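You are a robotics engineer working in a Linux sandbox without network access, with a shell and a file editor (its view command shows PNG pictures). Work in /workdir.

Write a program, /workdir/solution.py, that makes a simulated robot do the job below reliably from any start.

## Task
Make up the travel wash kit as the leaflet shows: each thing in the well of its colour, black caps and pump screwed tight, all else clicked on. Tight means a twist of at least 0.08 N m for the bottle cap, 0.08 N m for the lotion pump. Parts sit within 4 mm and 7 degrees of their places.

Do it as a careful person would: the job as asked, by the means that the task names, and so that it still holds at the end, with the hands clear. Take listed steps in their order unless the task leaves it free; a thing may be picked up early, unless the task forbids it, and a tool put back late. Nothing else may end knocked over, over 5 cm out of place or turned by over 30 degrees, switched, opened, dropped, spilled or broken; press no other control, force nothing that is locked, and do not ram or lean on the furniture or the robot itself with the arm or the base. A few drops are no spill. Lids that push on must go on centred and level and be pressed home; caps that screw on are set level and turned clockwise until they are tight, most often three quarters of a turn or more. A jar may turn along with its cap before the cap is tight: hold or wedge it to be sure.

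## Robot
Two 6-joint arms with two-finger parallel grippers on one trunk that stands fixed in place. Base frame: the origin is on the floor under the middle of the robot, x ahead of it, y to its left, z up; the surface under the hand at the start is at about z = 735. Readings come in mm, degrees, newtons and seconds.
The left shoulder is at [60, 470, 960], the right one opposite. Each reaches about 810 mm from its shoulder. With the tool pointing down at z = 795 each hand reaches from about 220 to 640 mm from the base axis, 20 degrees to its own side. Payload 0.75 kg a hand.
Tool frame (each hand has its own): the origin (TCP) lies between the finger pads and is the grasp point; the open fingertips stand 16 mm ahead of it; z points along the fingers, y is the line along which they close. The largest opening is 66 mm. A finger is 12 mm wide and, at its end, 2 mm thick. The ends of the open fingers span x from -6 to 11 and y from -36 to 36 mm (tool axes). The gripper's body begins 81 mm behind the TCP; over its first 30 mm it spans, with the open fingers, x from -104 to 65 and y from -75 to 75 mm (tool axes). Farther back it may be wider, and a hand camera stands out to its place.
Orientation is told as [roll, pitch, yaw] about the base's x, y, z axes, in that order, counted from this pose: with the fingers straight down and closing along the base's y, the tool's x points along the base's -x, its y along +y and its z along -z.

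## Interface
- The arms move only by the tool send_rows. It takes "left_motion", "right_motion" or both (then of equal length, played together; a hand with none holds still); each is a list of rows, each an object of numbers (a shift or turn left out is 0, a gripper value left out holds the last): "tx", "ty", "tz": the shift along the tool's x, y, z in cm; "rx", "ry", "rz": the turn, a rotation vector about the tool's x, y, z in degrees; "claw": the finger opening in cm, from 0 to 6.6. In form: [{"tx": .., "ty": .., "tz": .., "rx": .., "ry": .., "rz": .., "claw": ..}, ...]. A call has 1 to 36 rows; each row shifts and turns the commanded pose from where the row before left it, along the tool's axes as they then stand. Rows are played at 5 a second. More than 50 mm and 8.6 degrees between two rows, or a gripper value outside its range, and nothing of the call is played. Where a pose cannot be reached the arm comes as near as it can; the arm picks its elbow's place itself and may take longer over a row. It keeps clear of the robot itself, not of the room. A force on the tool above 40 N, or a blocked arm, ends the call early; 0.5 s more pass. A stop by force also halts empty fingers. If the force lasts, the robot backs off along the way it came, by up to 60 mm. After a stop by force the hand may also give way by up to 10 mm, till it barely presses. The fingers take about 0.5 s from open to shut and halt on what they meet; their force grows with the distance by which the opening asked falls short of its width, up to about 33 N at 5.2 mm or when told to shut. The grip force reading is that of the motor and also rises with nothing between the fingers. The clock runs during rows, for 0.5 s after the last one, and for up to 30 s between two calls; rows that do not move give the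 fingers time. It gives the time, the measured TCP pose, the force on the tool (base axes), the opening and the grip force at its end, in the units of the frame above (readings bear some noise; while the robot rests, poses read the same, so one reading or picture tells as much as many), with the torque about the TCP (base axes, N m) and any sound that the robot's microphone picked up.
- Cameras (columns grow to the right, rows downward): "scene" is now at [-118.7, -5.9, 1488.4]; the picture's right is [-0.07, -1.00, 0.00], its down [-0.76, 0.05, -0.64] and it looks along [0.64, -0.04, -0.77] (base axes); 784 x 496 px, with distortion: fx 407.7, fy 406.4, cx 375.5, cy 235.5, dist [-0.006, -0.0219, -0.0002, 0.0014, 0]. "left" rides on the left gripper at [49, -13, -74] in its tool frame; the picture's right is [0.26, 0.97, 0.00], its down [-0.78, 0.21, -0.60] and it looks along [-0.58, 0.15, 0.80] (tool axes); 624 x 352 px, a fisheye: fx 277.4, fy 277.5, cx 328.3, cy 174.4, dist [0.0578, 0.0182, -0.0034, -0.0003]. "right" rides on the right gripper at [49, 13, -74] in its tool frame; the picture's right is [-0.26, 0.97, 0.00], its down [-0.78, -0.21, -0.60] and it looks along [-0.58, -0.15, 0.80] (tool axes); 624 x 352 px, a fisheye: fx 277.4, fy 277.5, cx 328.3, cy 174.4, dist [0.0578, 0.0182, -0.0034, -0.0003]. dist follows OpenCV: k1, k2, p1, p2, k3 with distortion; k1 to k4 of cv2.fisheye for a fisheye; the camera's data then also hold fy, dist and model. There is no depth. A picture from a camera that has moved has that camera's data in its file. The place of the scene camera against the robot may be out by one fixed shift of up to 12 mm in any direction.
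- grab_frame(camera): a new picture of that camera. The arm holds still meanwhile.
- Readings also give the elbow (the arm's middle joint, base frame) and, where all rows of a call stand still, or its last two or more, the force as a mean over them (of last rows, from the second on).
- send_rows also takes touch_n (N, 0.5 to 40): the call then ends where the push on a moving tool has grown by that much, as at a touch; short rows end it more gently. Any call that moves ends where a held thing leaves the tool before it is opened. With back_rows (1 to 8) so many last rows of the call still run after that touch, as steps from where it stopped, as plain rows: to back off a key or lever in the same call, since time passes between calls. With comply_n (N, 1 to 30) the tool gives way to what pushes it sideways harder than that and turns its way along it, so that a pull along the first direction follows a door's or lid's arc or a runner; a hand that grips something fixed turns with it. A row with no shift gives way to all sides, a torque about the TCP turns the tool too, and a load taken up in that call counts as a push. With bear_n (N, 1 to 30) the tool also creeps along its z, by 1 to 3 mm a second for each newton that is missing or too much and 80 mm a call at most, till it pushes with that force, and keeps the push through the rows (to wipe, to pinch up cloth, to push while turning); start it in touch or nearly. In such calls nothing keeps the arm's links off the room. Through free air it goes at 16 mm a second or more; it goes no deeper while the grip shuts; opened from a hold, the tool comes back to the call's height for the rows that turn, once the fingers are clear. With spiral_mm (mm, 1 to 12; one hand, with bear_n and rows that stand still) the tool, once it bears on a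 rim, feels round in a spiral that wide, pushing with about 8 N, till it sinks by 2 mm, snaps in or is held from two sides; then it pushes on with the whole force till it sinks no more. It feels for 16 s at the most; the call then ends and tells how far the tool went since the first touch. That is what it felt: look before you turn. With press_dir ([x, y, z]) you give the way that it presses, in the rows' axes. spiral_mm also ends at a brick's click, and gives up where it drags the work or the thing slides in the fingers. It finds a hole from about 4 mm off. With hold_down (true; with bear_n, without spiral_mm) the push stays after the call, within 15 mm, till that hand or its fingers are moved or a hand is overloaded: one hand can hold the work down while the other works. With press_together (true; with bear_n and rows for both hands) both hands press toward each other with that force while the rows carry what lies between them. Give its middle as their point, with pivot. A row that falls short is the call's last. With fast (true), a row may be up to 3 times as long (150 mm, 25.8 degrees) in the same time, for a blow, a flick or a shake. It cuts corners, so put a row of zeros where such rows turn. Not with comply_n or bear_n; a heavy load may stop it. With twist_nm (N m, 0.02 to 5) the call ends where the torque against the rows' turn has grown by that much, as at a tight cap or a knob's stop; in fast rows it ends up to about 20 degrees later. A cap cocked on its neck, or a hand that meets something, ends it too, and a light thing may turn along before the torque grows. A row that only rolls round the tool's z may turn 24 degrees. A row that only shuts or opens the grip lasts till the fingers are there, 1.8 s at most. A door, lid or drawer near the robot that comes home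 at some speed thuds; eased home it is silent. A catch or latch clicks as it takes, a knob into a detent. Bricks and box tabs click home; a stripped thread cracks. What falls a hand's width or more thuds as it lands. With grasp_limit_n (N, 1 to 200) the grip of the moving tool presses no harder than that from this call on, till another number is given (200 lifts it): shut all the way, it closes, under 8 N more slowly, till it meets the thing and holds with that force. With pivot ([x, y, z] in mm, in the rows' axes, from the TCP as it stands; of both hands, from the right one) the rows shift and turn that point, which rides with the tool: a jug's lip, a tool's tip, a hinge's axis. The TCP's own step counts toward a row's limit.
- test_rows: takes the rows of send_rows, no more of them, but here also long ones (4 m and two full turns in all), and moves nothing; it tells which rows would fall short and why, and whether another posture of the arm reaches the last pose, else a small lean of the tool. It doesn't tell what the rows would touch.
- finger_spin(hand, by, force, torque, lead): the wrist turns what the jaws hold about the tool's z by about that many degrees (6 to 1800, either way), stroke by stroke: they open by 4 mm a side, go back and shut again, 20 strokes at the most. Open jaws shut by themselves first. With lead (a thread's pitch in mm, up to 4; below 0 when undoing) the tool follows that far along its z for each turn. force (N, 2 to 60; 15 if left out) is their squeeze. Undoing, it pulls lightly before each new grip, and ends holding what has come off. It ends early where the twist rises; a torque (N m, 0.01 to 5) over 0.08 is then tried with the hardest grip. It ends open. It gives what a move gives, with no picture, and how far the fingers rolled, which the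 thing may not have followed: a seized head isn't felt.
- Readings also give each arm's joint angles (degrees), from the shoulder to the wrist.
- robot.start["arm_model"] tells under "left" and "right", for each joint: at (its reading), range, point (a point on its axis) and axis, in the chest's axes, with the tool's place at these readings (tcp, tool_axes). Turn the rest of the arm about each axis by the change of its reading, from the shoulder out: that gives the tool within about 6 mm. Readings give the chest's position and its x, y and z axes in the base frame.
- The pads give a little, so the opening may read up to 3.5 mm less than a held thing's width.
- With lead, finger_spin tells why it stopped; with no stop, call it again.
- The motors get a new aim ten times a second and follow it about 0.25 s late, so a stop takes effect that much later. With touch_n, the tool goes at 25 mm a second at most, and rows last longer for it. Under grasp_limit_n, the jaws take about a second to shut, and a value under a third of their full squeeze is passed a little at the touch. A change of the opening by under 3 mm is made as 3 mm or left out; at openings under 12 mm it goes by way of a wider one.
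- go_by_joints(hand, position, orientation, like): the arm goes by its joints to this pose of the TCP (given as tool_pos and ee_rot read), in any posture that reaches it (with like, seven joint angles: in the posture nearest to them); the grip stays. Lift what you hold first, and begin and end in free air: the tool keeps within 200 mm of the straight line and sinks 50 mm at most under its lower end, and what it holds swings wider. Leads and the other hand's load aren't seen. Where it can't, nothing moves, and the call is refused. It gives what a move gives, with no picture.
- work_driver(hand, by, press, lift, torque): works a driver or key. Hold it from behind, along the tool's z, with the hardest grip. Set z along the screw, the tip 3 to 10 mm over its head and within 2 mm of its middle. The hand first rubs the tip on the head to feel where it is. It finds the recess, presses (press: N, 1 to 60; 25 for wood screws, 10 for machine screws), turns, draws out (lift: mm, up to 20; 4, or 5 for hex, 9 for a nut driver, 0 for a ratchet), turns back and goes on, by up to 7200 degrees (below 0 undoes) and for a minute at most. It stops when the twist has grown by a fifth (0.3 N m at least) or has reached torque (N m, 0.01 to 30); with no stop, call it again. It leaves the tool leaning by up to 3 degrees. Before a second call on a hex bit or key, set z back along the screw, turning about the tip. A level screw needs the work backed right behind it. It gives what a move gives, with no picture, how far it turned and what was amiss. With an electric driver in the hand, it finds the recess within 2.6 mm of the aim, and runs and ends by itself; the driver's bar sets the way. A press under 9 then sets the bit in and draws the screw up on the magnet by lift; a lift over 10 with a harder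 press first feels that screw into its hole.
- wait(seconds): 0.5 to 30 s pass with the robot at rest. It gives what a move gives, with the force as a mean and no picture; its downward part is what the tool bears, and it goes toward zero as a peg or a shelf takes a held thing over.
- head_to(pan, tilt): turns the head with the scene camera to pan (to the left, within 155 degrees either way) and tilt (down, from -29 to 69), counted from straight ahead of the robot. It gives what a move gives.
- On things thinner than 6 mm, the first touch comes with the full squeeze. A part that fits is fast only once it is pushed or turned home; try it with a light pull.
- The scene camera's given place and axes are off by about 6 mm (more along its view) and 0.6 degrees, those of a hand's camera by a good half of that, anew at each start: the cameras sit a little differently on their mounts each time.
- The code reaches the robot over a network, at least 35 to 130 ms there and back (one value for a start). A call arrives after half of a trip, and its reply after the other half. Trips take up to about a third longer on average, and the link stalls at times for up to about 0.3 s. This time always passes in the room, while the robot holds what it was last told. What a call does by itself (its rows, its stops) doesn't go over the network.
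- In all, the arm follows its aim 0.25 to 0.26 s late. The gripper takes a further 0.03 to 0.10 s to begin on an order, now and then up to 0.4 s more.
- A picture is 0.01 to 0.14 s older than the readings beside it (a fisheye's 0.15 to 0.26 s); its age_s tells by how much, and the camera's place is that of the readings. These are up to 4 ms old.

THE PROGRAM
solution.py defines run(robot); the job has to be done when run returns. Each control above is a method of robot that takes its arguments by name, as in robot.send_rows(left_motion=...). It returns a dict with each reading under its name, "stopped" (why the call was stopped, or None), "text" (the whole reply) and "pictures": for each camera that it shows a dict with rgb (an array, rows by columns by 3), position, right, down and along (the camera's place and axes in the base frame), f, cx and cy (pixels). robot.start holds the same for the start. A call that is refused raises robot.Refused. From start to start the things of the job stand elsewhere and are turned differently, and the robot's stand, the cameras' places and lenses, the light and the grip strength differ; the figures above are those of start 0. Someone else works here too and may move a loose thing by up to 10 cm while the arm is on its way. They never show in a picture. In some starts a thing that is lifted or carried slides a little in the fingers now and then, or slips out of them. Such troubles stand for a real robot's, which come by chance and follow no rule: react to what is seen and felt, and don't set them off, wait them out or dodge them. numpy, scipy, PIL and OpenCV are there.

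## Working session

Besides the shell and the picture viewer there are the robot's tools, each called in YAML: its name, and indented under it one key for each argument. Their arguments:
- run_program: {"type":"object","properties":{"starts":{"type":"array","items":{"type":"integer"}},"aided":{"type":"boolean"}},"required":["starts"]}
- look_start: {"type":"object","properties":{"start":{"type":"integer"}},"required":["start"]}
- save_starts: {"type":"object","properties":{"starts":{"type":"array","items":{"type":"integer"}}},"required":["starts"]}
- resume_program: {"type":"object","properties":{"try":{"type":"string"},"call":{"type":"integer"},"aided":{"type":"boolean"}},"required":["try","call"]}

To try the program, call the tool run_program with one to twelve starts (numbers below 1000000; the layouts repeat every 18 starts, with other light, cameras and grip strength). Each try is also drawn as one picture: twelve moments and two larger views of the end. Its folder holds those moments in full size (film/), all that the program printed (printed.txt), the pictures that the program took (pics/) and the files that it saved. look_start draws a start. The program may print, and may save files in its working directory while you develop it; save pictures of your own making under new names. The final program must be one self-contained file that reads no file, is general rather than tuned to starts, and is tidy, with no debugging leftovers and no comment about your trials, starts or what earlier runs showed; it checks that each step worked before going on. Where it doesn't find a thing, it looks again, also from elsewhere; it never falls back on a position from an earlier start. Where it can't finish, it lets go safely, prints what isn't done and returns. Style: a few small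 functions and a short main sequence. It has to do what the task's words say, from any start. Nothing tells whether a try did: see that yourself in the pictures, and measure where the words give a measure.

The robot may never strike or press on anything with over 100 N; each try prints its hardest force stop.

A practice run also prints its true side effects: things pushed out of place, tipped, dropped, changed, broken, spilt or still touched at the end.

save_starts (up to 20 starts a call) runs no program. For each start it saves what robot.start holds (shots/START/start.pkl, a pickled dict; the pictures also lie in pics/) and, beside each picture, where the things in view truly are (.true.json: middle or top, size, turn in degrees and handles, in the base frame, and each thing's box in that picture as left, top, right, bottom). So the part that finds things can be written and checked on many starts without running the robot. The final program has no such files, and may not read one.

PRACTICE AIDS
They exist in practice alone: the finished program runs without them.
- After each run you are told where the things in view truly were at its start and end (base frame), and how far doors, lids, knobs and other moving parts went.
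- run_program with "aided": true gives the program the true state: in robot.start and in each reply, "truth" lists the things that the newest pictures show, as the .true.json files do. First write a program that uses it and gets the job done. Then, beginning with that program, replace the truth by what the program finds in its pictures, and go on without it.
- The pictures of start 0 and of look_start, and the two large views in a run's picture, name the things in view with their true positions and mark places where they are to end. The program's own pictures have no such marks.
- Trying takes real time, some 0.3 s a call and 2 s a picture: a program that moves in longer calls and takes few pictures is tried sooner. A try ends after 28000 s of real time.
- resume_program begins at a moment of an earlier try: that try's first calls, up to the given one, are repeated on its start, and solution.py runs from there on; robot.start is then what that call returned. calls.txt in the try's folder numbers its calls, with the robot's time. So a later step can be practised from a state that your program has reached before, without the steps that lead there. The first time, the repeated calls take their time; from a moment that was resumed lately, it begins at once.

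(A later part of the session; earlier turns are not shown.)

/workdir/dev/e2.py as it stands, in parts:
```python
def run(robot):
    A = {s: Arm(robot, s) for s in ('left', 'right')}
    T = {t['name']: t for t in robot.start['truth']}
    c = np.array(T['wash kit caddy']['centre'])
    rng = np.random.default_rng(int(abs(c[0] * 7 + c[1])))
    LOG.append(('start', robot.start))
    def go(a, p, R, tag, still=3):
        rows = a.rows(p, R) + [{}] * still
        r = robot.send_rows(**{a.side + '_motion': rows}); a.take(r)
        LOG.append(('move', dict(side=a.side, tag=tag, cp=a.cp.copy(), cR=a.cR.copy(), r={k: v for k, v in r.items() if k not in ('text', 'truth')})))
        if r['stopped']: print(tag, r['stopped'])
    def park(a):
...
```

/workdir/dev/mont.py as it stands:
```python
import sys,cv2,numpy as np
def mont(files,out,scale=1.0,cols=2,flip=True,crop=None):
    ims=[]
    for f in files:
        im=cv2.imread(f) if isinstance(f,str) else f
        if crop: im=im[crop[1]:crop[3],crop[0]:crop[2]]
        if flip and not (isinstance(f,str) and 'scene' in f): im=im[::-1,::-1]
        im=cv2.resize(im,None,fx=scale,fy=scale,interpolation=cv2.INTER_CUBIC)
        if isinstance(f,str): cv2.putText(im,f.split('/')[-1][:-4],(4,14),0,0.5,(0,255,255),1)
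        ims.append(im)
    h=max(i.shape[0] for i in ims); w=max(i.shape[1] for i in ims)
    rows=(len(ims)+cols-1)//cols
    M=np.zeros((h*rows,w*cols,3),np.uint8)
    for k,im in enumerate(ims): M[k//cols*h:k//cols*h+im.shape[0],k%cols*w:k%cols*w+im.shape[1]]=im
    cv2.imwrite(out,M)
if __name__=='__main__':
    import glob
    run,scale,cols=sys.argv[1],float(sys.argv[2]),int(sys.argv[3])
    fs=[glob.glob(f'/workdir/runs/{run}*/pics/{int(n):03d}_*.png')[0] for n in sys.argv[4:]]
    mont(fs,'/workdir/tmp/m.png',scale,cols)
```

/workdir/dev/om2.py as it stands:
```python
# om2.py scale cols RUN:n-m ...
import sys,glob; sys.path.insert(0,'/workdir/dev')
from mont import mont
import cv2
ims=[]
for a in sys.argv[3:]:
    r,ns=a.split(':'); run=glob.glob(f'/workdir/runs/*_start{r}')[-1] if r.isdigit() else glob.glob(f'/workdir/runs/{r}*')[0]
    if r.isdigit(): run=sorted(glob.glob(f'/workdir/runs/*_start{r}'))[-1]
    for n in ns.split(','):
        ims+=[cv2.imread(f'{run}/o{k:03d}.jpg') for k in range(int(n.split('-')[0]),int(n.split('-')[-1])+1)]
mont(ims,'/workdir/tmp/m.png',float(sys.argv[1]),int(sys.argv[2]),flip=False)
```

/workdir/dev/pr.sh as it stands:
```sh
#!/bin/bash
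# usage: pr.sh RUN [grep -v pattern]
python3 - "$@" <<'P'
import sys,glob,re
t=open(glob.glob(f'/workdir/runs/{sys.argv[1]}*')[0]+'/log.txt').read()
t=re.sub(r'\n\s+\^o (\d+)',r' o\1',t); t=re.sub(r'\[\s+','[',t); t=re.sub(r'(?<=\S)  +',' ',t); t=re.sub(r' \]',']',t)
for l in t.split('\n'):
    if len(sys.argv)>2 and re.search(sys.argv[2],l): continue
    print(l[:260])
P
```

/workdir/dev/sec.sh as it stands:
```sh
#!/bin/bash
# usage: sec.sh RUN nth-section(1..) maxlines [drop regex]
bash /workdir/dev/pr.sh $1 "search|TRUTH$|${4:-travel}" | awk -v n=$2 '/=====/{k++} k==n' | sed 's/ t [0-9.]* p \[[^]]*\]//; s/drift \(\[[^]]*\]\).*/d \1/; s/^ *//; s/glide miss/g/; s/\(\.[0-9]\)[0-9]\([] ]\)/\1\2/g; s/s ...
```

```bash
cd /workdir && bash dev/sec.sh 026_start54 3 200 "travel|caddy .* 0$" | sed -n '12,200p' | grep -v "^caddy\|see lotion" | cut -c1-130 | head -60; python3 dev/om2.py 0.66 5 026_start54:66,79,83,84,85,86,94,95,100,104
```

```text
gripped err [0.9 0.2 0.4] [0.4 -1.3 0.0] F [-3.5 -1.2 4.7] M [-0.1 0.3 0.0] w 29.5 30.9 
see pump cover [1.1 0.6 0.6] [0.1 -0.1 -0.] 0.9 52 o64
see pump cover [0.0 -0.0 -0.2] [-0.0 0.4 -0.] 0.9 50 o65
see pump cover [0.0 0.0 -0.1] [0. 0.2 -0.] 0.9 50 o66
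g [0.0 -0.7 -0.1] d [0.0 -0.5 -0.1]
see pump cover [0.1 -0.1 -0.2] [-0.1 0.4 -0.] 0.8 49 o69
see pump cover [0.0 0.0 -0.1] [-0.0 0.2 -0.] 0.8 49 o70
g [0.1 -0.2 -0.3] d [0.1 -0.6 -0.3]
see pump cover [0.1 -0.1 -0.1] [-0.0 0.3 -0.] 0.8 49 o73
see pump cover [0.0 0.0 -0.2] [-0.0 0.2 -0.] 0.9 51 o74
g [-0.2 -1.0 -0.3] d [0.0 -1.4 -0.5]
see pump cover [0.1 -0.1 -0.2] [-0.0 0.3 -0.] 0.8 48 o77
see pump cover [0.0 0.3 0.7] [2.8 -4.1 0.0] 0.9 46 o78
g [0.6 0.6 0.0] d [0.4 -0.9 -0.4]
see pump cover [0.1 -0.1 -0.1] [-0.1 0.3 -0.] 0.8 48 o81
see pump cover [0.0 0.0 -0.1] [-0.1 0.2 -0.] 0.8 49 o82
g [-0.0 -0.0 -0.5] d [0.4 -0.9 -0.8]
g [0.1 0.1 0.1] d [0.6 -0.8 -0.7]
g [-0.1 0.7 -0.0] d [0.4 -0.3 -0.7]
down 0.0 err [-0.6 0.4 2.4] [-0.1 -0.3 0.2] F [1.9 1.3 3.9] M [-0.1 0.2 -0.0] w 29.5 31.1 
down 0.0 err [-0.9 -0.0 0.1] [-0.1 -0.3 0.2] F [-4.6 -2.5 4.5] M [-0.1 0.3 -0.0] w 29.5 31.1 
down 0.1 err [0.0 0.5 -0.1] [0.0 -0.4 0.2] F [-1.6 -0.6 6.2] M [-0.1 0.3 0.0] w 29.5 31.0 
down 0.6 err [0.0 0.4 -0.3] [0.0 -0.4 0.2] F [-7.4 -4. 7.] M [-0.1 0.1 -0.0] w 29.5 30.6 
down 1.3 err [0.3 0.3 -0.3] [0.1 -0.3 0.2] F [-10.3 -7.3 9.4] M [-0.0 -0.0 -0.0] w 29.5 30.8 
down 0.0 err [0.4 0.3 -0.3] [0.1 -0.3 0.2] F [-10.6 -5.2 7.1] M [0.1 -0.1 -0.0] w 29.5 30.6 
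down 0.6 err [0.4 0.3 -0.3] [0.1 -0.3 0.2] F [-8.4 -4.9 8.7] M [-0.0 0.0 -0.0] w 29.5 31.0 
down 1.4 err [1.0 0.4 -0.6] [0.3 -0.6 0.2] F [-3.6 -2.4 12.3] M [0.2 -0.2 -0.0] w 29.5 31.5 
down 2.3 err [1.0 0.3 -0.7] [0.3 -0.6 0.2] F [6.7 6.3 15.6] M [-0.1 0.2 -0.0] w 29.5 31.2 
down 3.4 err [0.6 0.0 -0.7] [0.2 -0.4 0.0] F [-3.4 -2. 14.] M [0.1 -0.2 0.0] w 29.5 30.6 
down 4.9 err [0.5 -0.3 -0.5] [0.1 -0.5 0.1] F [-1. 0.1 16.6] M [0.1 0. 0.0] w 29.5 30.7 
down 6.8 err [0.4 -0.4 -2.2] [0.1 -0.5 0.1] F [4.2 3.6 21.4] M [-0.1 0.2 -0.0] w 29.2 31.0 
#o 85 blocked
TEXT 384 heard: snap
see pump cover [0.2 0.0 1.3] [-0.3 0.9 -0.] 0.9 49 o87
g [-1.0 -0.6 -1.3] d [-0.7 -0.4 -0.9]
see pump cover [0. -0.1 1.4] [-0.8 1.3 0.] 0.8 39 o90
see pump cover [-0.2 -0.1 0.1] [-0.5 1.1 -0.] 0.8 46 o91
g [0.4 -0.7 -1.0] d [-0.4 -0.9 -1.6]
g [0.9 -0.0 1.1] d [0.1 -0.9 -0.8]
g [0.6 0.1 -0.2] d [0.6 -0.8 -0.9]
down 0.0 err [0.5 0.2 2.6] [0.2 -0. -0.2] F [2.3 1.4 3.9] M [-0.2 0.2 -0.0] w 29.2 30.8 
down 0.0 err [-0.2 -0.1 -0.0] [0.2 -0. -0.2] F [2.6 1.5 5.2] M [-0.2 0.2 0.] w 29.2 31.3 
down 0.0 err [-0.0 -0.2 -1.0] [0.2 -0.0 -0.2] F [3.6 2. 5.6] M [-0.2 0.2 -0.0] w 29.2 31.0 
down 0.4 err [0.5 0.0 -1.1] [0.3 -0.2 -0.2] F [-0.5 -0.9 10.] M [0.1 -0.1 -0.0] w 29.1 31.0 
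down 1.1 err [0.3 -0.1 -1.2] [0.4 -0.3 -0.2] F [9.6 6.5 13.4] M [-0.1 0.3 -0.0] w 29.1 31.0 
down 1.9 err [0.4 -0.1 -1.1] [0.4 -0.4 -0.2] F [3.7 2.9 14.1] M [0.0 0.1 -0.0] w 29.1 30.8 
down 0.0 err [-0.5 -0.9 -1.3] [0.2 -0.0 -0.2] F [5.8 2.6 7.9] M [-0.1 0.2 0.0] w 29.1 31.4 
down 0.6 err [-0.4 -0.8 -1.3] [0.2 -0.0 -0.2] F [-3.1 -1.7 6.3] M [-0.1 0.1 0.] w 29.1 31.3 
down 1.4 err [-0.3 -0.8 -1.3] [0.2 -0.0 -0.2] F [2.8 1.4 10.4] M [-0.1 0.2 -0.0] w 29.1 30.9 
down 2.3 err [-0.3 -0.8 -1.3] [0.1 -0.1 -0.3] F [-9.6 -7.7 9.9] M [0.2 -0.2 -0.0] w 29.1 31.1 
down 3.5 err [-0.2 -0.7 -1.4] [0.1 -0.1 -0.3] F [-8.8 -6.9 14.4] M [0.0 -0.1 0.0] w 29.1 30.6 
down 4.9 err [-0.1 -0.6 -1.4] [0.2 -0.2 -0.3] F [-8.4 -8.3 18.9] M [0.1 -0.1 -0.0] w 29.1 31.0 
down 6.7 err [-0.0 -0.7 -1.3] [0.2 -0.2 -0.4] F [-8.9 -8.8 20.8] M [0.1 -0.0 0.0] w 29.1 30.9 
down 8.5 err [-0.0 -0.7 -1.3] [0.0 -0.3 -0.4] F [-5.8 -6. 22.3] M [0.2 -0.1 0.] w 29.1 30.9 
#o 94 blocked
see pump cover [-0.0 -0.1 1.5] [-0.9 1.3 -0.0] 0.8 40 o96
see pump cover [-0.3 -0.2 0.2] [-0.9 1.6 -0.0] 0.9 47 o97
#o 100 blocked
see pump cover [-0.0 -0.0 0.0] [0.0 0.1 -0.] 0.9 47 o101
#o 104 blocked
```

View /workdir/tmp/m.png

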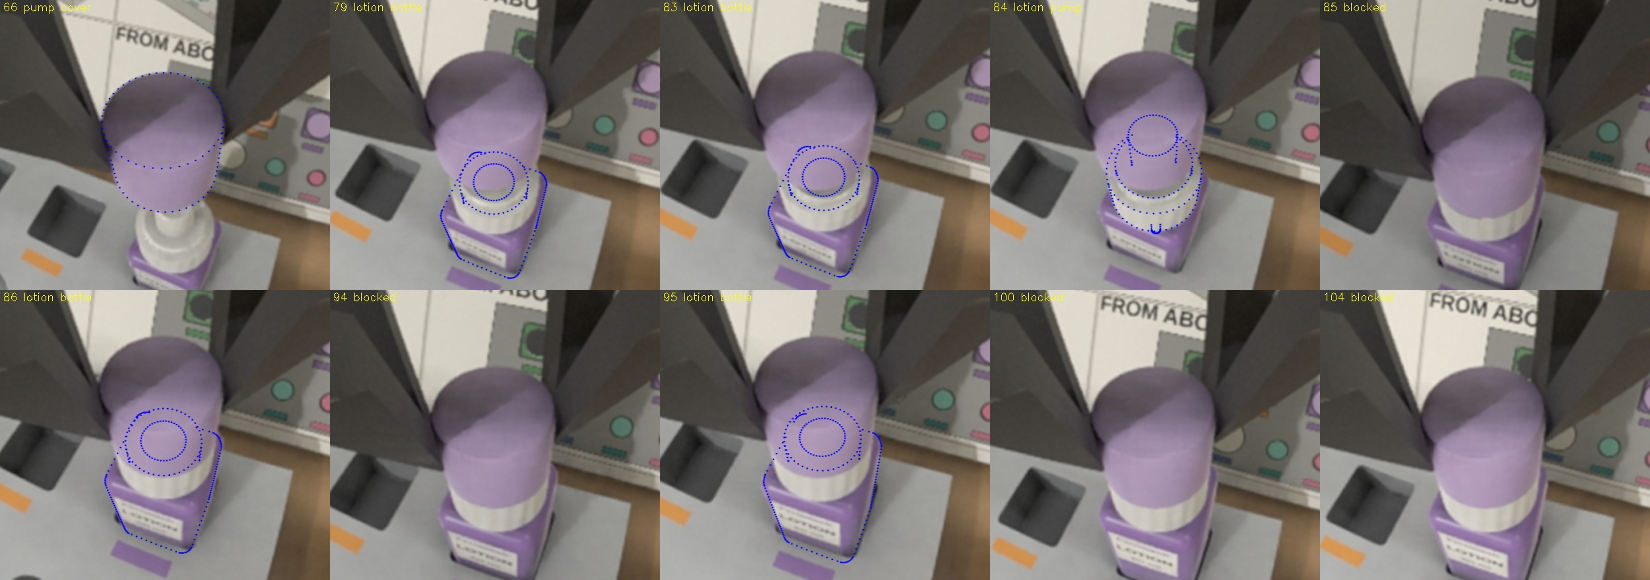

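```bash
cd /workdir && bash dev/sec.sh 026_start54 3 400 "travel" | grep "o8[3-9]\|o9[25]"; bash dev/sec.sh 026_start54 3 400 "xxx" | tail -12; for s in "026_start54 2" "026_start57 4"; do bash dev/sec.sh $s 400 "travel" | grep "stroke\|TRUTH\|left " | sed 's/err \(\[[^]]*\]\) \[[^]]*\]/\1/; s/wash kit cad/C/; s/lotion\|bottle\|shampoo//g' | paste -sd' ' | sed 's/stroke /\nstroke /g' | cut -c1-215; done
```

```text
see lotion bottle [1.1 0.4 0.0] [0.3 -0.8 0.0] 0.8 201 o83
see lotion pump [0.0 -0.1 0.0] [-0.8 2.5 0.] 0.9 290 o84
see lotion bottle [0.3 0.2 -1.8] [0.4 -0.3 0.7] 0.7 34 o86
see pump cover [0.2 0.0 1.3] [-0.3 0.9 -0.] 0.9 49 o87
see lotion bottle [0.9 0.5 0.0] [-0.1 1.2 0.5] 0.8 37 o88
see lotion pump [-0.5 0.1 -0.0] [-0.1 -1.2 0.0] 0.5 35 o89
see lotion bottle [1.7 0.3 0.0] [-1.8 1.7 -0.9] 0.6 50 o92
see lotion bottle [0.9 0.5 0.7] [0.1 0.6 0.4] 0.9 41 o95
caddy [2.1 0.3 -0.0] [-0.0 -0.0 1.1] 0.9 405
travel left share 0 spare 1.0 needed 25.0 rows 13
travel left share 0 spare 1.0 needed 25.0 rows 10
travel left share 0 spare 1.0 needed 25.0 rows 9
travel left share 0 spare 1.0 needed 25.0 rows 10
travel left share 0 spare 1.0 needed 25.0 rows 28
travel right share 0 spare 1.0 needed 25.0 rows 9
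travel right share 0 spare 1.0 needed 25.0 rows 10
pump cover: it is nowhere to be seen
travel right share 0 spare 1.0 needed 25.0 rows 11
END t 824.3 real 2978

strokes right 6 84 96 helper 15 1.34 
stroke 96 [0.7 1.6 -1.6] F [-13.2 -11.1 6.1] M [0.1 -0.0 0.0] w 29.1 30.9  left 744 False TRUTH C [460.0, -71.0, 751.0] y-88.0 t0;  bottl [496.0, -135.0, 781.0] y-89.0 t2;  pump [497.0, -134.0, 810.0] y122.0 t2; 
stroke 96 [2.9 -0.9 1.4] F [-10.7 -11. 9.] M [0.1 -0.1 0.0] w 29.7 30.9  left 648 False TRUTH C [460.0, -71.0, 751.0] y-88.0 t0;  bottl [496.0, -135.0, 780.0] y-89.0 t0;  pump [496.0, -135.0, 809.0] y27.0 t0; 
stroke 96 [1.8 -2.1 -1.2] F [-6.5 -6.2 6.4] M [0.0 0. 0.0] w 29.8 30.8  left 552 False TRUTH C [460.0, -71.0, 751.0] y-88.0 t0;  bottl [496.0, -136.0, 781.0] y-90.0 t0;  pump [496.0, -136.0, 809.0] y-68.0 t0; 
stroke 96 [1.8 -0.3 1.9] F [-7. -7.1 12.9] M [-0.0 -0.0 0.0] w 29.8 31.2  left 456 False TRUTH C [460.0, -71.0, 751.0] y-88.0 t0;  bottl [496.0, -136.0, 780.0] y-90.0 t1;  pump [496.0, -135.0, 808.0] y-164.0 t1; 
stroke 96 [1.6 -0.6 -1.8] F [-9. -7.5 8.6] M [0.2 -0.0 0.0] w 29.5 30.6  left 360 False TRUTH C [460.0, -71.0, 751.0] y-88.0 t0;  bottl [495.0, -136.0, 780.0] y-91.0 t1;  pump [495.0, -135.0, 807.0] y99.0 t1; 
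stroke 96 [1. -0.5 -0.8] F [-8.8 -8. 8.5] M [0.1 -0.0 0.0] w 29.1 31.1  left 264 False TRUTH C [460.0, -71.0, 751.0] y-88.0 t0;  bottl [496.0, -136.0, 780.0] y-91.0 t0;  pump [496.0, -136.0, 806.0] y4.0 t0; 
stroke 96 [2.0 -1.3 0.1] F [-9.4 -9.1 7.7] M [0.2 -0.2 0.0] w 29.1 30.6  left 168 False TRUTH C [460.0, -71.0, 751.0] y-88.0 t0;  bottl [496.0, -135.0, 780.0] y-90.0 t0;  pump [496.0, -135.0, 805.0] y-90.0 t0; 
stroke 96 [0.7 -0.8 -0.2] F [-13.9 -10.9 9.7] M [0.1 -0.2 0.0] w 29.5 31.4  left 72 False TRUTH C [460.0, -71.0, 751.0] y-88.0 t0;  bottl [496.0, -135.0, 780.0] y-89.0 t1;  pump [497.0, -135.0, 805.0] y175.0 t1; 
stroke 92 [2.0 -1.0 -1.2] F [-11.9 -10.1 7.8] M [0.2 -0.2 0.0] w 29.8 30.3  left -20 False TRUTH C [460.0, -71.0, 751.0] y-88.0 t0;  bottl [496.0, -135.0, 780.0] y-90.0 t0;  pump [496.0, -135.0, 804.0] y84.0 t0; 
stroke 30 [0.8 0.6 0.0] F [12.8 9.2 6.3] M [-0.1 0.2 0.1] w 29.8 30.4  left -50 False TRUTH C [460.0, -71.0, 751.0] y-88.0 t0;  bottl [496.0, -135.0, 780.0] y-90.0 t0;  pump [496.0, -135.0, 804.0] y55.0 t0; 
stroke 30 [-0.2 -0.6 -1.5] F [5. 2. 1.2] M [0.1 -0.0 0.0] w 29.4 31.0  left -80 False TRUTH C [460.0, -71.0, 751.0] y-88.0 t0;  bottl [495.0, -136.0, 781.0] y-92.0 t0;  pump [495.0, -136.0, 804.0] y35.0 t0; 
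stroke 30 [1.1 3.1 -0.1] F [17.1 13.1 4.9] M [-0.1 0.2 0.3] w 28.6 30.7  left -110 True TRUTH C [458.0, -72.0, 751.0] y-89.0 t0;  bottl [493.0, -138.0, 780.0] y-93.0 t1;  pump [493.0, -138.0, 804.0] y34.0 t1; 
stroke 30 [-0.2 2.0 -1.4] F [14.8 11.2 3.1] M [0. 0.3 0.3] w 28.9 31.3  left -140 True TRUTH C [456.0, -73.0, 751.0] y-91.0 t0;  bottl [489.0, -140.0, 780.0] y-94.0 t1;  pump [489.0, -140.0, 804.0] y33.0 t1; 
stroke 30 [-0.4 -0.4 -2.6] F [13.3 9.9 0.5] M [-0.1 0.2 0.2] w 29.7 31.0  left -170 False TRUTH C [456.0, -73.0, 751.0] y-91.0 t0;  bottl [489.0, -140.0, 780.0] y-94.0 t0;  pump [489.0, -140.0, 804.0] y33.0 t0; 
stroke 30 [0.4 -0.1 -0.7] F [12.5 8.5 3.2] M [-0.0 0.2 0.1] w 29.5 30.8  left -200 False TRUTH C [456.0, -73.0, 751.0] y-91.0 t0;  bottl [489.0, -140.0, 780.0] y-94.0 t0;  pump [489.0, -140.0, 803.0] y33.0 t0; TRUTH
plan  cap 3.0 left 24 w 28 43 -63 -46 [534.4 36.6 806.9] True strokes left 36 6 96 helper 30 1.23 
stroke 96 [-0.3 -2.1 -0.1] F [-13.2 6.6 8.8] M [-0.1 -0.2 0.1] w 26.7 25.9  left 744 False TRUTH C [501.0, -34.0, 751.0] y-91.0 t0;  bott [536.0, 30.0, 780.0] y-93.0 t0;  cap [537.0, 30.0, 826.0] y162.0 t0; 
stroke 96 [-1.1 -0.8 -0.6] F [-13.3 5.9 9.3] M [0.0 -0.1 0.1] w 26.7 26.2  left 648 False TRUTH C [501.0, -34.0, 751.0] y-92.0 t0;  bott [537.0, 31.0, 780.0] y-93.0 t0;  cap [537.0, 32.0, 826.0] y69.0 t1; 
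stroke 96 [-0.3 -1.3 0.4] F [-13. 7.8 8.7] M [-0.2 -0.2 0.2] w 27.0 26.2  left 552 False TRUTH C [501.0, -34.0, 751.0] y-92.0 t0;  bott [537.0, 30.0, 780.0] y-93.0 t1;  cap [538.0, 30.0, 825.0] y-25.0 t0; 
stroke 96 [0.1 -2.3 -1.7] F [-15.3 9.2 10.1] M [-0.0 -0.1 0.1] w 27.0 26.0  left 456 False TRUTH C [501.0, -35.0, 751.0] y-92.0 t0;  bott [539.0, 29.0, 780.0] y-92.0 t2;  cap [540.0, 29.0, 824.0] y-119.0 t1; 
stroke 96 [-1.6 -0.0 -1.8] F [-13.4 4.8 6.7] M [0.0 -0.1 0.1] w 27.0 26.1  left 360 False TRUTH C [501.0, -35.0, 751.0] y-92.0 t0;  bott [538.0, 31.0, 780.0] y-92.0 t0;  cap [538.0, 31.0, 823.0] y144.0 t0; 
stroke 96 [-0.7 -1.7 1.8] F [-13.1 6.9 12.7] M [0.0 -0.1 0.1] w 26.7 26.4  left 264 False TRUTH C [501.0, -35.0, 751.0] y-92.0 t0;  bott [538.0, 30.0, 780.0] y-94.0 t0;  cap [538.0, 30.0, 823.0] y49.0 t0; 
stroke 96 [-0.7 -1.0 -1.9] F [-13.1 6.3 9.5] M [-0.0 -0.2 0.1] w 26.4 25.6  left 168 False TRUTH C [501.0, -35.0, 751.0] y-92.0 t0;  bott [539.0, 29.0, 780.0] y-92.0 t0;  cap [539.0, 29.0, 822.0] y-46.0 t0; 
stroke 96 [-1.7 -1.8 -1.6] F [-12.9 6.4 8.2] M [-0.0 -0.2 0.1] w 26.4 26.5  left 72 False TRUTH C [501.0, -35.0, 751.0] y-92.0 t0;  bott [538.0, 29.0, 780.0] y-93.0 t0;  cap [538.0, 30.0, 821.0] y-139.0 t0; 
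stroke 92 [-1. -1.7 -0.3] F [-13.7 7.6 8.9] M [-0.0 -0.0 0.1] w 27.0 26.2  left -20 False TRUTH C [502.0, -35.0, 751.0] y-92.0 t0;  bott [539.0, 29.0, 780.0] y-92.0 t0;  cap [539.0, 29.0, 820.0] y130.0 t0; 
stroke 30 [-1.0 0.0 0.3] F [9.9 -12.3 2.6] M [0.1 0.0 0.1] w 27.0 25.4  left -50 False TRUTH C [502.0, -35.0, 751.0] y-92.0 t0;  bott [537.0, 31.0, 780.0] y-92.0 t2;  cap [536.0, 31.0, 821.0] y101.0 t2; 
stroke 30 [-1.1 0.2 -1.3] F [7.9 -10.9 3.5] M [0.4 0.0 0.3] w 27.0 26.3  left -80 True TRUTH C [502.0, -35.0, 751.0] y-92.0 t0;  bott [538.0, 30.0, 780.0] y-95.0 t1;  cap [538.0, 30.0, 820.0] y73.0 t1; 
stroke 30 [-1.9 1.2 -0.9] F [8.3 -11. 3.4] M [0.3 0.0 0.3] w 27.0 25.7  left -110 True TRUTH C [502.0, -35.0, 751.0] y-92.0 t0;  bott [538.0, 30.0, 780.0] y-95.0 t1;  cap [538.0, 31.0, 820.0] y73.0 t1; 
stroke 30 [-1.8 0.8 -2.5] F [10. -12.6 2.8] M [0.3 0.0 0.3] w 27.0 25.9  left -140 True TRUTH C [502.0, -35.0, 751.0] y-92.0 t0;  bott [538.0, 30.0, 780.0] y-95.0 t1;  cap [538.0, 31.0, 820.0] y73.0 t1; 
stroke 30 [1.3 -0.6 -1.2] F [11.7 -14.7 2.4] M [0.2 0.0 0.4] w 26.7 25.8  left -170 True TRUTH C [502.0, -35.0, 751.0] y-92.0 t0;  bott [538.0, 30.0, 780.0] y-95.0 t1;  cap [538.0, 30.0, 820.0] y73.0 t1; 
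stroke 30 [-0.7 0.3 -1.3] F [8.9 -11.9 3.5] M [0.3 0.0 0.3] w 27.0 25.5  left -200 True TRUTH C [502.0, -35.0, 751.0] y-92.0 t0;  bott [538.0, 30.0, 780.0] y-96.0 t0;  cap [538.0, 30.0, 820.0] y73.0 t0; TRUTH  cap [
```

```bash
cd /workdir && for s in 54 57; do grep "  stroke " runs/026_start$s/log.txt | sed 's/ t .* err \[[^]]*\]//; s/F \[[^]]*\]//' | cut -c1-90; done; bash dev/sec.sh 026_start57 2 400 "travel" | grep "down\|TEXT" | cut -c1-120;  bash dev/sec.sh 026_start57 3 400 "travel" | grep "down\|TEXT" | cut -c1-120; bash dev/sec.sh 026_start54 2 400 "travel" | grep "down\|strokes" | cut -c1-120; python3 dev/om2.py 0.66 5 026_start57:24-27,50,51,55,60 026_start54:45,50
```

```text
   stroke 96 [-0.31  0.51  0.37]  M [ 0.17 -0.06  0.03] w 29.1 30.9 
   stroke 96 [-0.11 -0.04  0.6 ]  M [ 0.11 -0.13  0.05] w 29.7 30.9 
   stroke 96 [-0.36  0.22  0.17]  M [0.09 0.   0.02] w 29.8 30.8 
   stroke 96 [-0.13 -0.14  0.49]  M [-0.06 -0.02  0.07] w 29.8 31.2 
   stroke 96 [-0.25  0.3   0.28]  M [ 0.2  -0.05  0.03] w 29.5 30.6 
   stroke 96 [-0.26  0.2   0.28]  M [ 0.1  -0.05  0.06] w 29.1 31.1 
   stroke 96 [ 0.07 -0.17  0.31]  M [ 0.24 -0.2   0.04] w 29.1 30.6 
   stroke 96 [-0.26  0.2   0.18]  M [ 0.16 -0.23  0.06] w 29.5 31.4 
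   stroke 92 [-0.17 -0.04  0.29]  M [ 0.26 -0.27  0.07] w 29.8 30.3 
   stroke 30 [ 0.37 -0.13  0.7 ]  M [-0.18  0.21  0.12] w 29.8 30.4 
   stroke 30 [-0.09  0.08  0.59]  M [ 0.11 -0.04  0.06] w 29.4 31.0 
   stroke 30 [ 0.58 -0.53  1.48]  M [-0.15  0.25  0.33] w 28.6 30.7 
   stroke 30 [ 0.13 -0.11  1.69]  M [0.   0.34 0.39] w 28.9 31.3 
   stroke 30 [-0.41  0.15  1.48]  M [-0.16  0.27  0.26] w 29.7 31.0 
   stroke 30 [ 0.2  -0.02  0.99]  M [-0.06  0.22  0.17] w 29.5 30.8 
   stroke 96 [-0.43 -0.06  0.5 ]  M [-0.12 -0.25  0.18] w 26.7 25.9 
   stroke 96 [-0.44  0.04  0.23]  M [ 0.03 -0.15  0.16] w 26.7 26.2 
   stroke 96 [-0.43  0.09  0.68]  M [-0.27 -0.21  0.22] w 27.0 26.2 
   stroke 96 [-0.08  0.47  0.42]  M [-0.04 -0.12  0.18] w 27.0 26.0 
   stroke 96 [-0.43  0.26  0.55]  M [ 0.01 -0.18  0.19] w 27.0 26.1 
   stroke 96 [-0.96 -0.11  0.53]  M [ 0.06 -0.11  0.18] w 26.7 26.4 
   stroke 96 [-0.34 -0.13  0.35]  M [-0.06 -0.26  0.18] w 26.4 25.6 
   stroke 96 [-0.23 -0.    0.74]  M [-0.07 -0.23  0.19] w 26.4 26.5 
   stroke 92 [-0.38  0.22  0.48]  M [-0.01 -0.08  0.17] w 27.0 26.2 
   stroke 30 [-0.22 -0.42  0.42]  M [0.14 0.08 0.14] w 27.0 25.4 
   stroke 30 [-0.12  0.    0.35]  M [0.4  0.02 0.35] w 27.0 26.3 
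   stroke 30 [-0.36 -0.13  0.42]  M [0.35 0.02 0.32] w 27.0 25.7 
   stroke 30 [-0.25 -0.09  0.69]  M [0.34 0.07 0.38] w 27.0 25.9 
   stroke 30 [-0.46  0.03  0.73]  M [0.27 0.06 0.41] w 26.7 25.8 
   stroke 30 [-0.12 -0.    0.36]  M [0.31 0.04 0.35] w 27.0 25.5 
down 0.0 err [0.6 -1.5 8.1] [0.1 -0.2 0.1] F [2.5 -1.2 5.] M [0.2 0.2 -0.0] w 18.0 26.0 
down 0.6 err [0.2 -0.8 5.8] [0.0 -0.1 0.2] F [6.3 -6.2 7.9] M [0.3 0.2 -0.0] w 18.0 25.8 
down 0.7 err [0.4 -1.2 5.1] [-0.1 -0.1 0.1] F [6.5 -5.4 9.2] M [0.3 0.2 -0.0] w 18.0 26.2 
down 1.2 err [0.1 -0.1 4.0] [-0.3 -0.3 0.1] F [-6.4 4. 5.7] M [-0.2 -0.3 0.0] w 18.0 25.8 
down 1.7 err [0.3 -0.2 3.6] [-0.3 -0.4 0.1] F [4.8 -4.1 12.7] M [0.1 0.1 0.] w 18.0 26.5 
down 0.0 err [-0.0 0.1 3.8] [-0.1 -0.1 0.1] F [8.8 -7.1 7.7] M [0.1 0.1 -0.0] w 18.0 25.9 
down 0.7 err [0.0 0.0 3.7] [-0.2 -0.2 0.1] F [5.5 -3.8 7.1] M [0.1 0.2 0.0] w 18.0 26.5 
down 1.4 err [0.3 -0.3 3.5] [-0.2 -0.5 0.1] F [-5.6 4.9 8.7] M [-0.1 -0.2 -0.0] w 18.0 26.2 
down 2.3 err [0.2 -0.0 3.4] [-0.3 -0.4 0.2] F [-5.8 4.5 9.3] M [-0.3 -0.3 0.0] w 18.0 25.8 
down 3.5 err [0.4 -0.1 3.3] [-0.1 -0.2 0.1] F [-11.8 10. 9.] M [-0.2 -0.2 -0.0] w 18.0 26.3 
TEXT 174 heard: snap
down 5.0 err [0.6 -0.1 -1.0] [0.0 -0.2 0.2] F [9.8 -9. 16.5] M [0.1 0.2 -0.0] w 18.0 26.4 
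down 0.0 err [-0.8 -1.3 -0.3] [0.0 0.0 -0.0] F [3.9 -2.4 4.1] M [0.1 0.3 0.0] w 10.5 0.2 
down 0.0 err [-0.2 -2.0 -0.8] [-0.3 -0.3 -0.0] F [10.7 -9.2 9.9] M [0.2 0.3 0.] w 10.5 0.2 
down 0.5 err [-0.1 -1.9 -0.9] [-0.3 -0.3 -0.1] F [7.2 -7. 10.3] M [0.1 0.1 -0.0] w 10.5 0.3 
down 1.2 err [-0.1 -1.4 -1.0] [-0.5 -0.5 -0.0] F [-4.2 2.7 10.2] M [-0.1 -0.1 0.0] w 10.5 0.7 
down 2.1 err [-0.7 -0.6 -0.6] [-0.3 -0.3 -0.1] F [-10.4 8.7 6.3] M [-0.1 -0.2 0.0] w 10.5 0.2 
down 3.5 err [-0.7 -0.6 -0.7] [-0.3 -0.3 -0.1] F [-1.9 0.9 9.6] M [0.2 0.1 -0.0] w 10.5 0.5 
down 4.9 err [0.0 -1.0 -1.2] [-0.4 -0.4 -0.2] F [4.4 -5. 15.5] M [0.3 0.2 -0.0] w 10.5 0.2 
down 6.3 err [-1.0 0.1 -1.6] [-0.5 -0.2 -0.3] F [-5.3 2.2 18.4] M [-0.2 -0.2 0.0] w 10.5 0.5 
down 7.8 err [-0.3 -0.2 -1.7] [-0.5 -0.2 -0.3] F [-10. 7.9 18.7] M [-0.1 -0.1 0.0] w 10.5 0.2 
down 9.4 err [0.1 -0.4 -2.] [-0.6 -0.2 -0.0] F [-6.5 3.8 24.2] M [0.0 0.1 -0.0] w 10.5 0.3 
down 11.0 err [0.2 -0.5 -1.9] [-0.7 -0.2 -0.1] F [3.9 -5.9 28.9] M [0.2 0.3 -0.0] w 10.5 0.1 
down 12.8 err [-0.0 -0.3 -2.1] [-0.5 -0.2 -0.3] F [-11.5 8. 28.8] M [-0.1 -0.1 -0.0] w 10.5 0.2 
down 14.4 err [-0. -0.2 -2.1] [-0.6 -0.2 -0.3] F [-6.8 4.7 32.8] M [0.1 0.1 -0.0] w 10.5 0.4 
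down 0.0 err [0.6 0.5 11.1] [0.0 -0.1 -0.0] F [-5.6 -3.4 6.4] M [-0.2 0.2 0.0] w 30.0 31.1 
down 0.0 err [0.7 0.1 7.9] [-0.1 0.0 -0.0] F [-5.9 -5. 6.3] M [-0.2 0.2 0.0] w 30.0 31.1 
down 0.0 err [1.1 0.3 7.8] [0.1 -0.2 -0.1] F [-4.8 -4. 8.] M [-0.2 0.3 0.1] w 30.0 31.0 
down 0.6 err [1.1 0.3 7.6] [0.3 -0.3 -0.1] F [-4.5 -4.2 8.4] M [-0.2 0.2 0.0] w 30.0 31.0 
down 1.3 err [1.2 0.2 7.6] [0.3 -0.4 -0.2] F [-2.5 -2.8 8.5] M [-0.0 0.0 0.0] w 30.0 30.8 
strokes right 6 84 96 helper 15 1.34
down 0.0 err [-0.8 -0.1 2.2] [-0.0 0.0 -0.1] F [-8.4 9. 3.] M [0.1 0.1 0.0] w 0.0 24.3 
down 0.0 err [-0.5 -0.4 -0.6] [-0.1 0.0 -0.1] F [0.4 -0.7 4.] M [0.1 0.2 0.0] w 0.0 24.1 
down 0.0 err [-0.0 -1. -0.3] [-0.2 -0.1 -0.1] F [-1.2 0. 5.8] M [0.1 0.1 0.0] w 0.0 24.4 
down 0.7 err [-0.0 -1. -0.3] [-0.2 -0.1 -0.1] F [-0.6 -0.3 6.7] M [0.1 0.0 0.] w 0.0 24.3 
down 1.5 err [-0.0 -1. -0.3] [-0.2 -0.2 -0.1] F [-2.4 1.1 8.5] M [-0.1 -0.0 0.0] w 0.0 24.1 
down 2.5 err [0.0 -1. -0.3] [-0.2 -0.2 -0.2] F [2.5 -3.5 13.3] M [0.2 0.2 -0.0] w 0.0 24.0 
down 3.8 err [0.0 -0.8 -0.4] [-0.4 -0.4 -0.2] F [-5.1 3.7 14.1] M [-0.2 -0.1 0.] w 0.0 24.2 
down 5.3 err [0.1 -0.8 -0.4] [-0.4 -0.4 -0.2] F [-3.5 2.5 19.1] M [-0.1 -0.1 0.0] w 0.0 24.8 
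```

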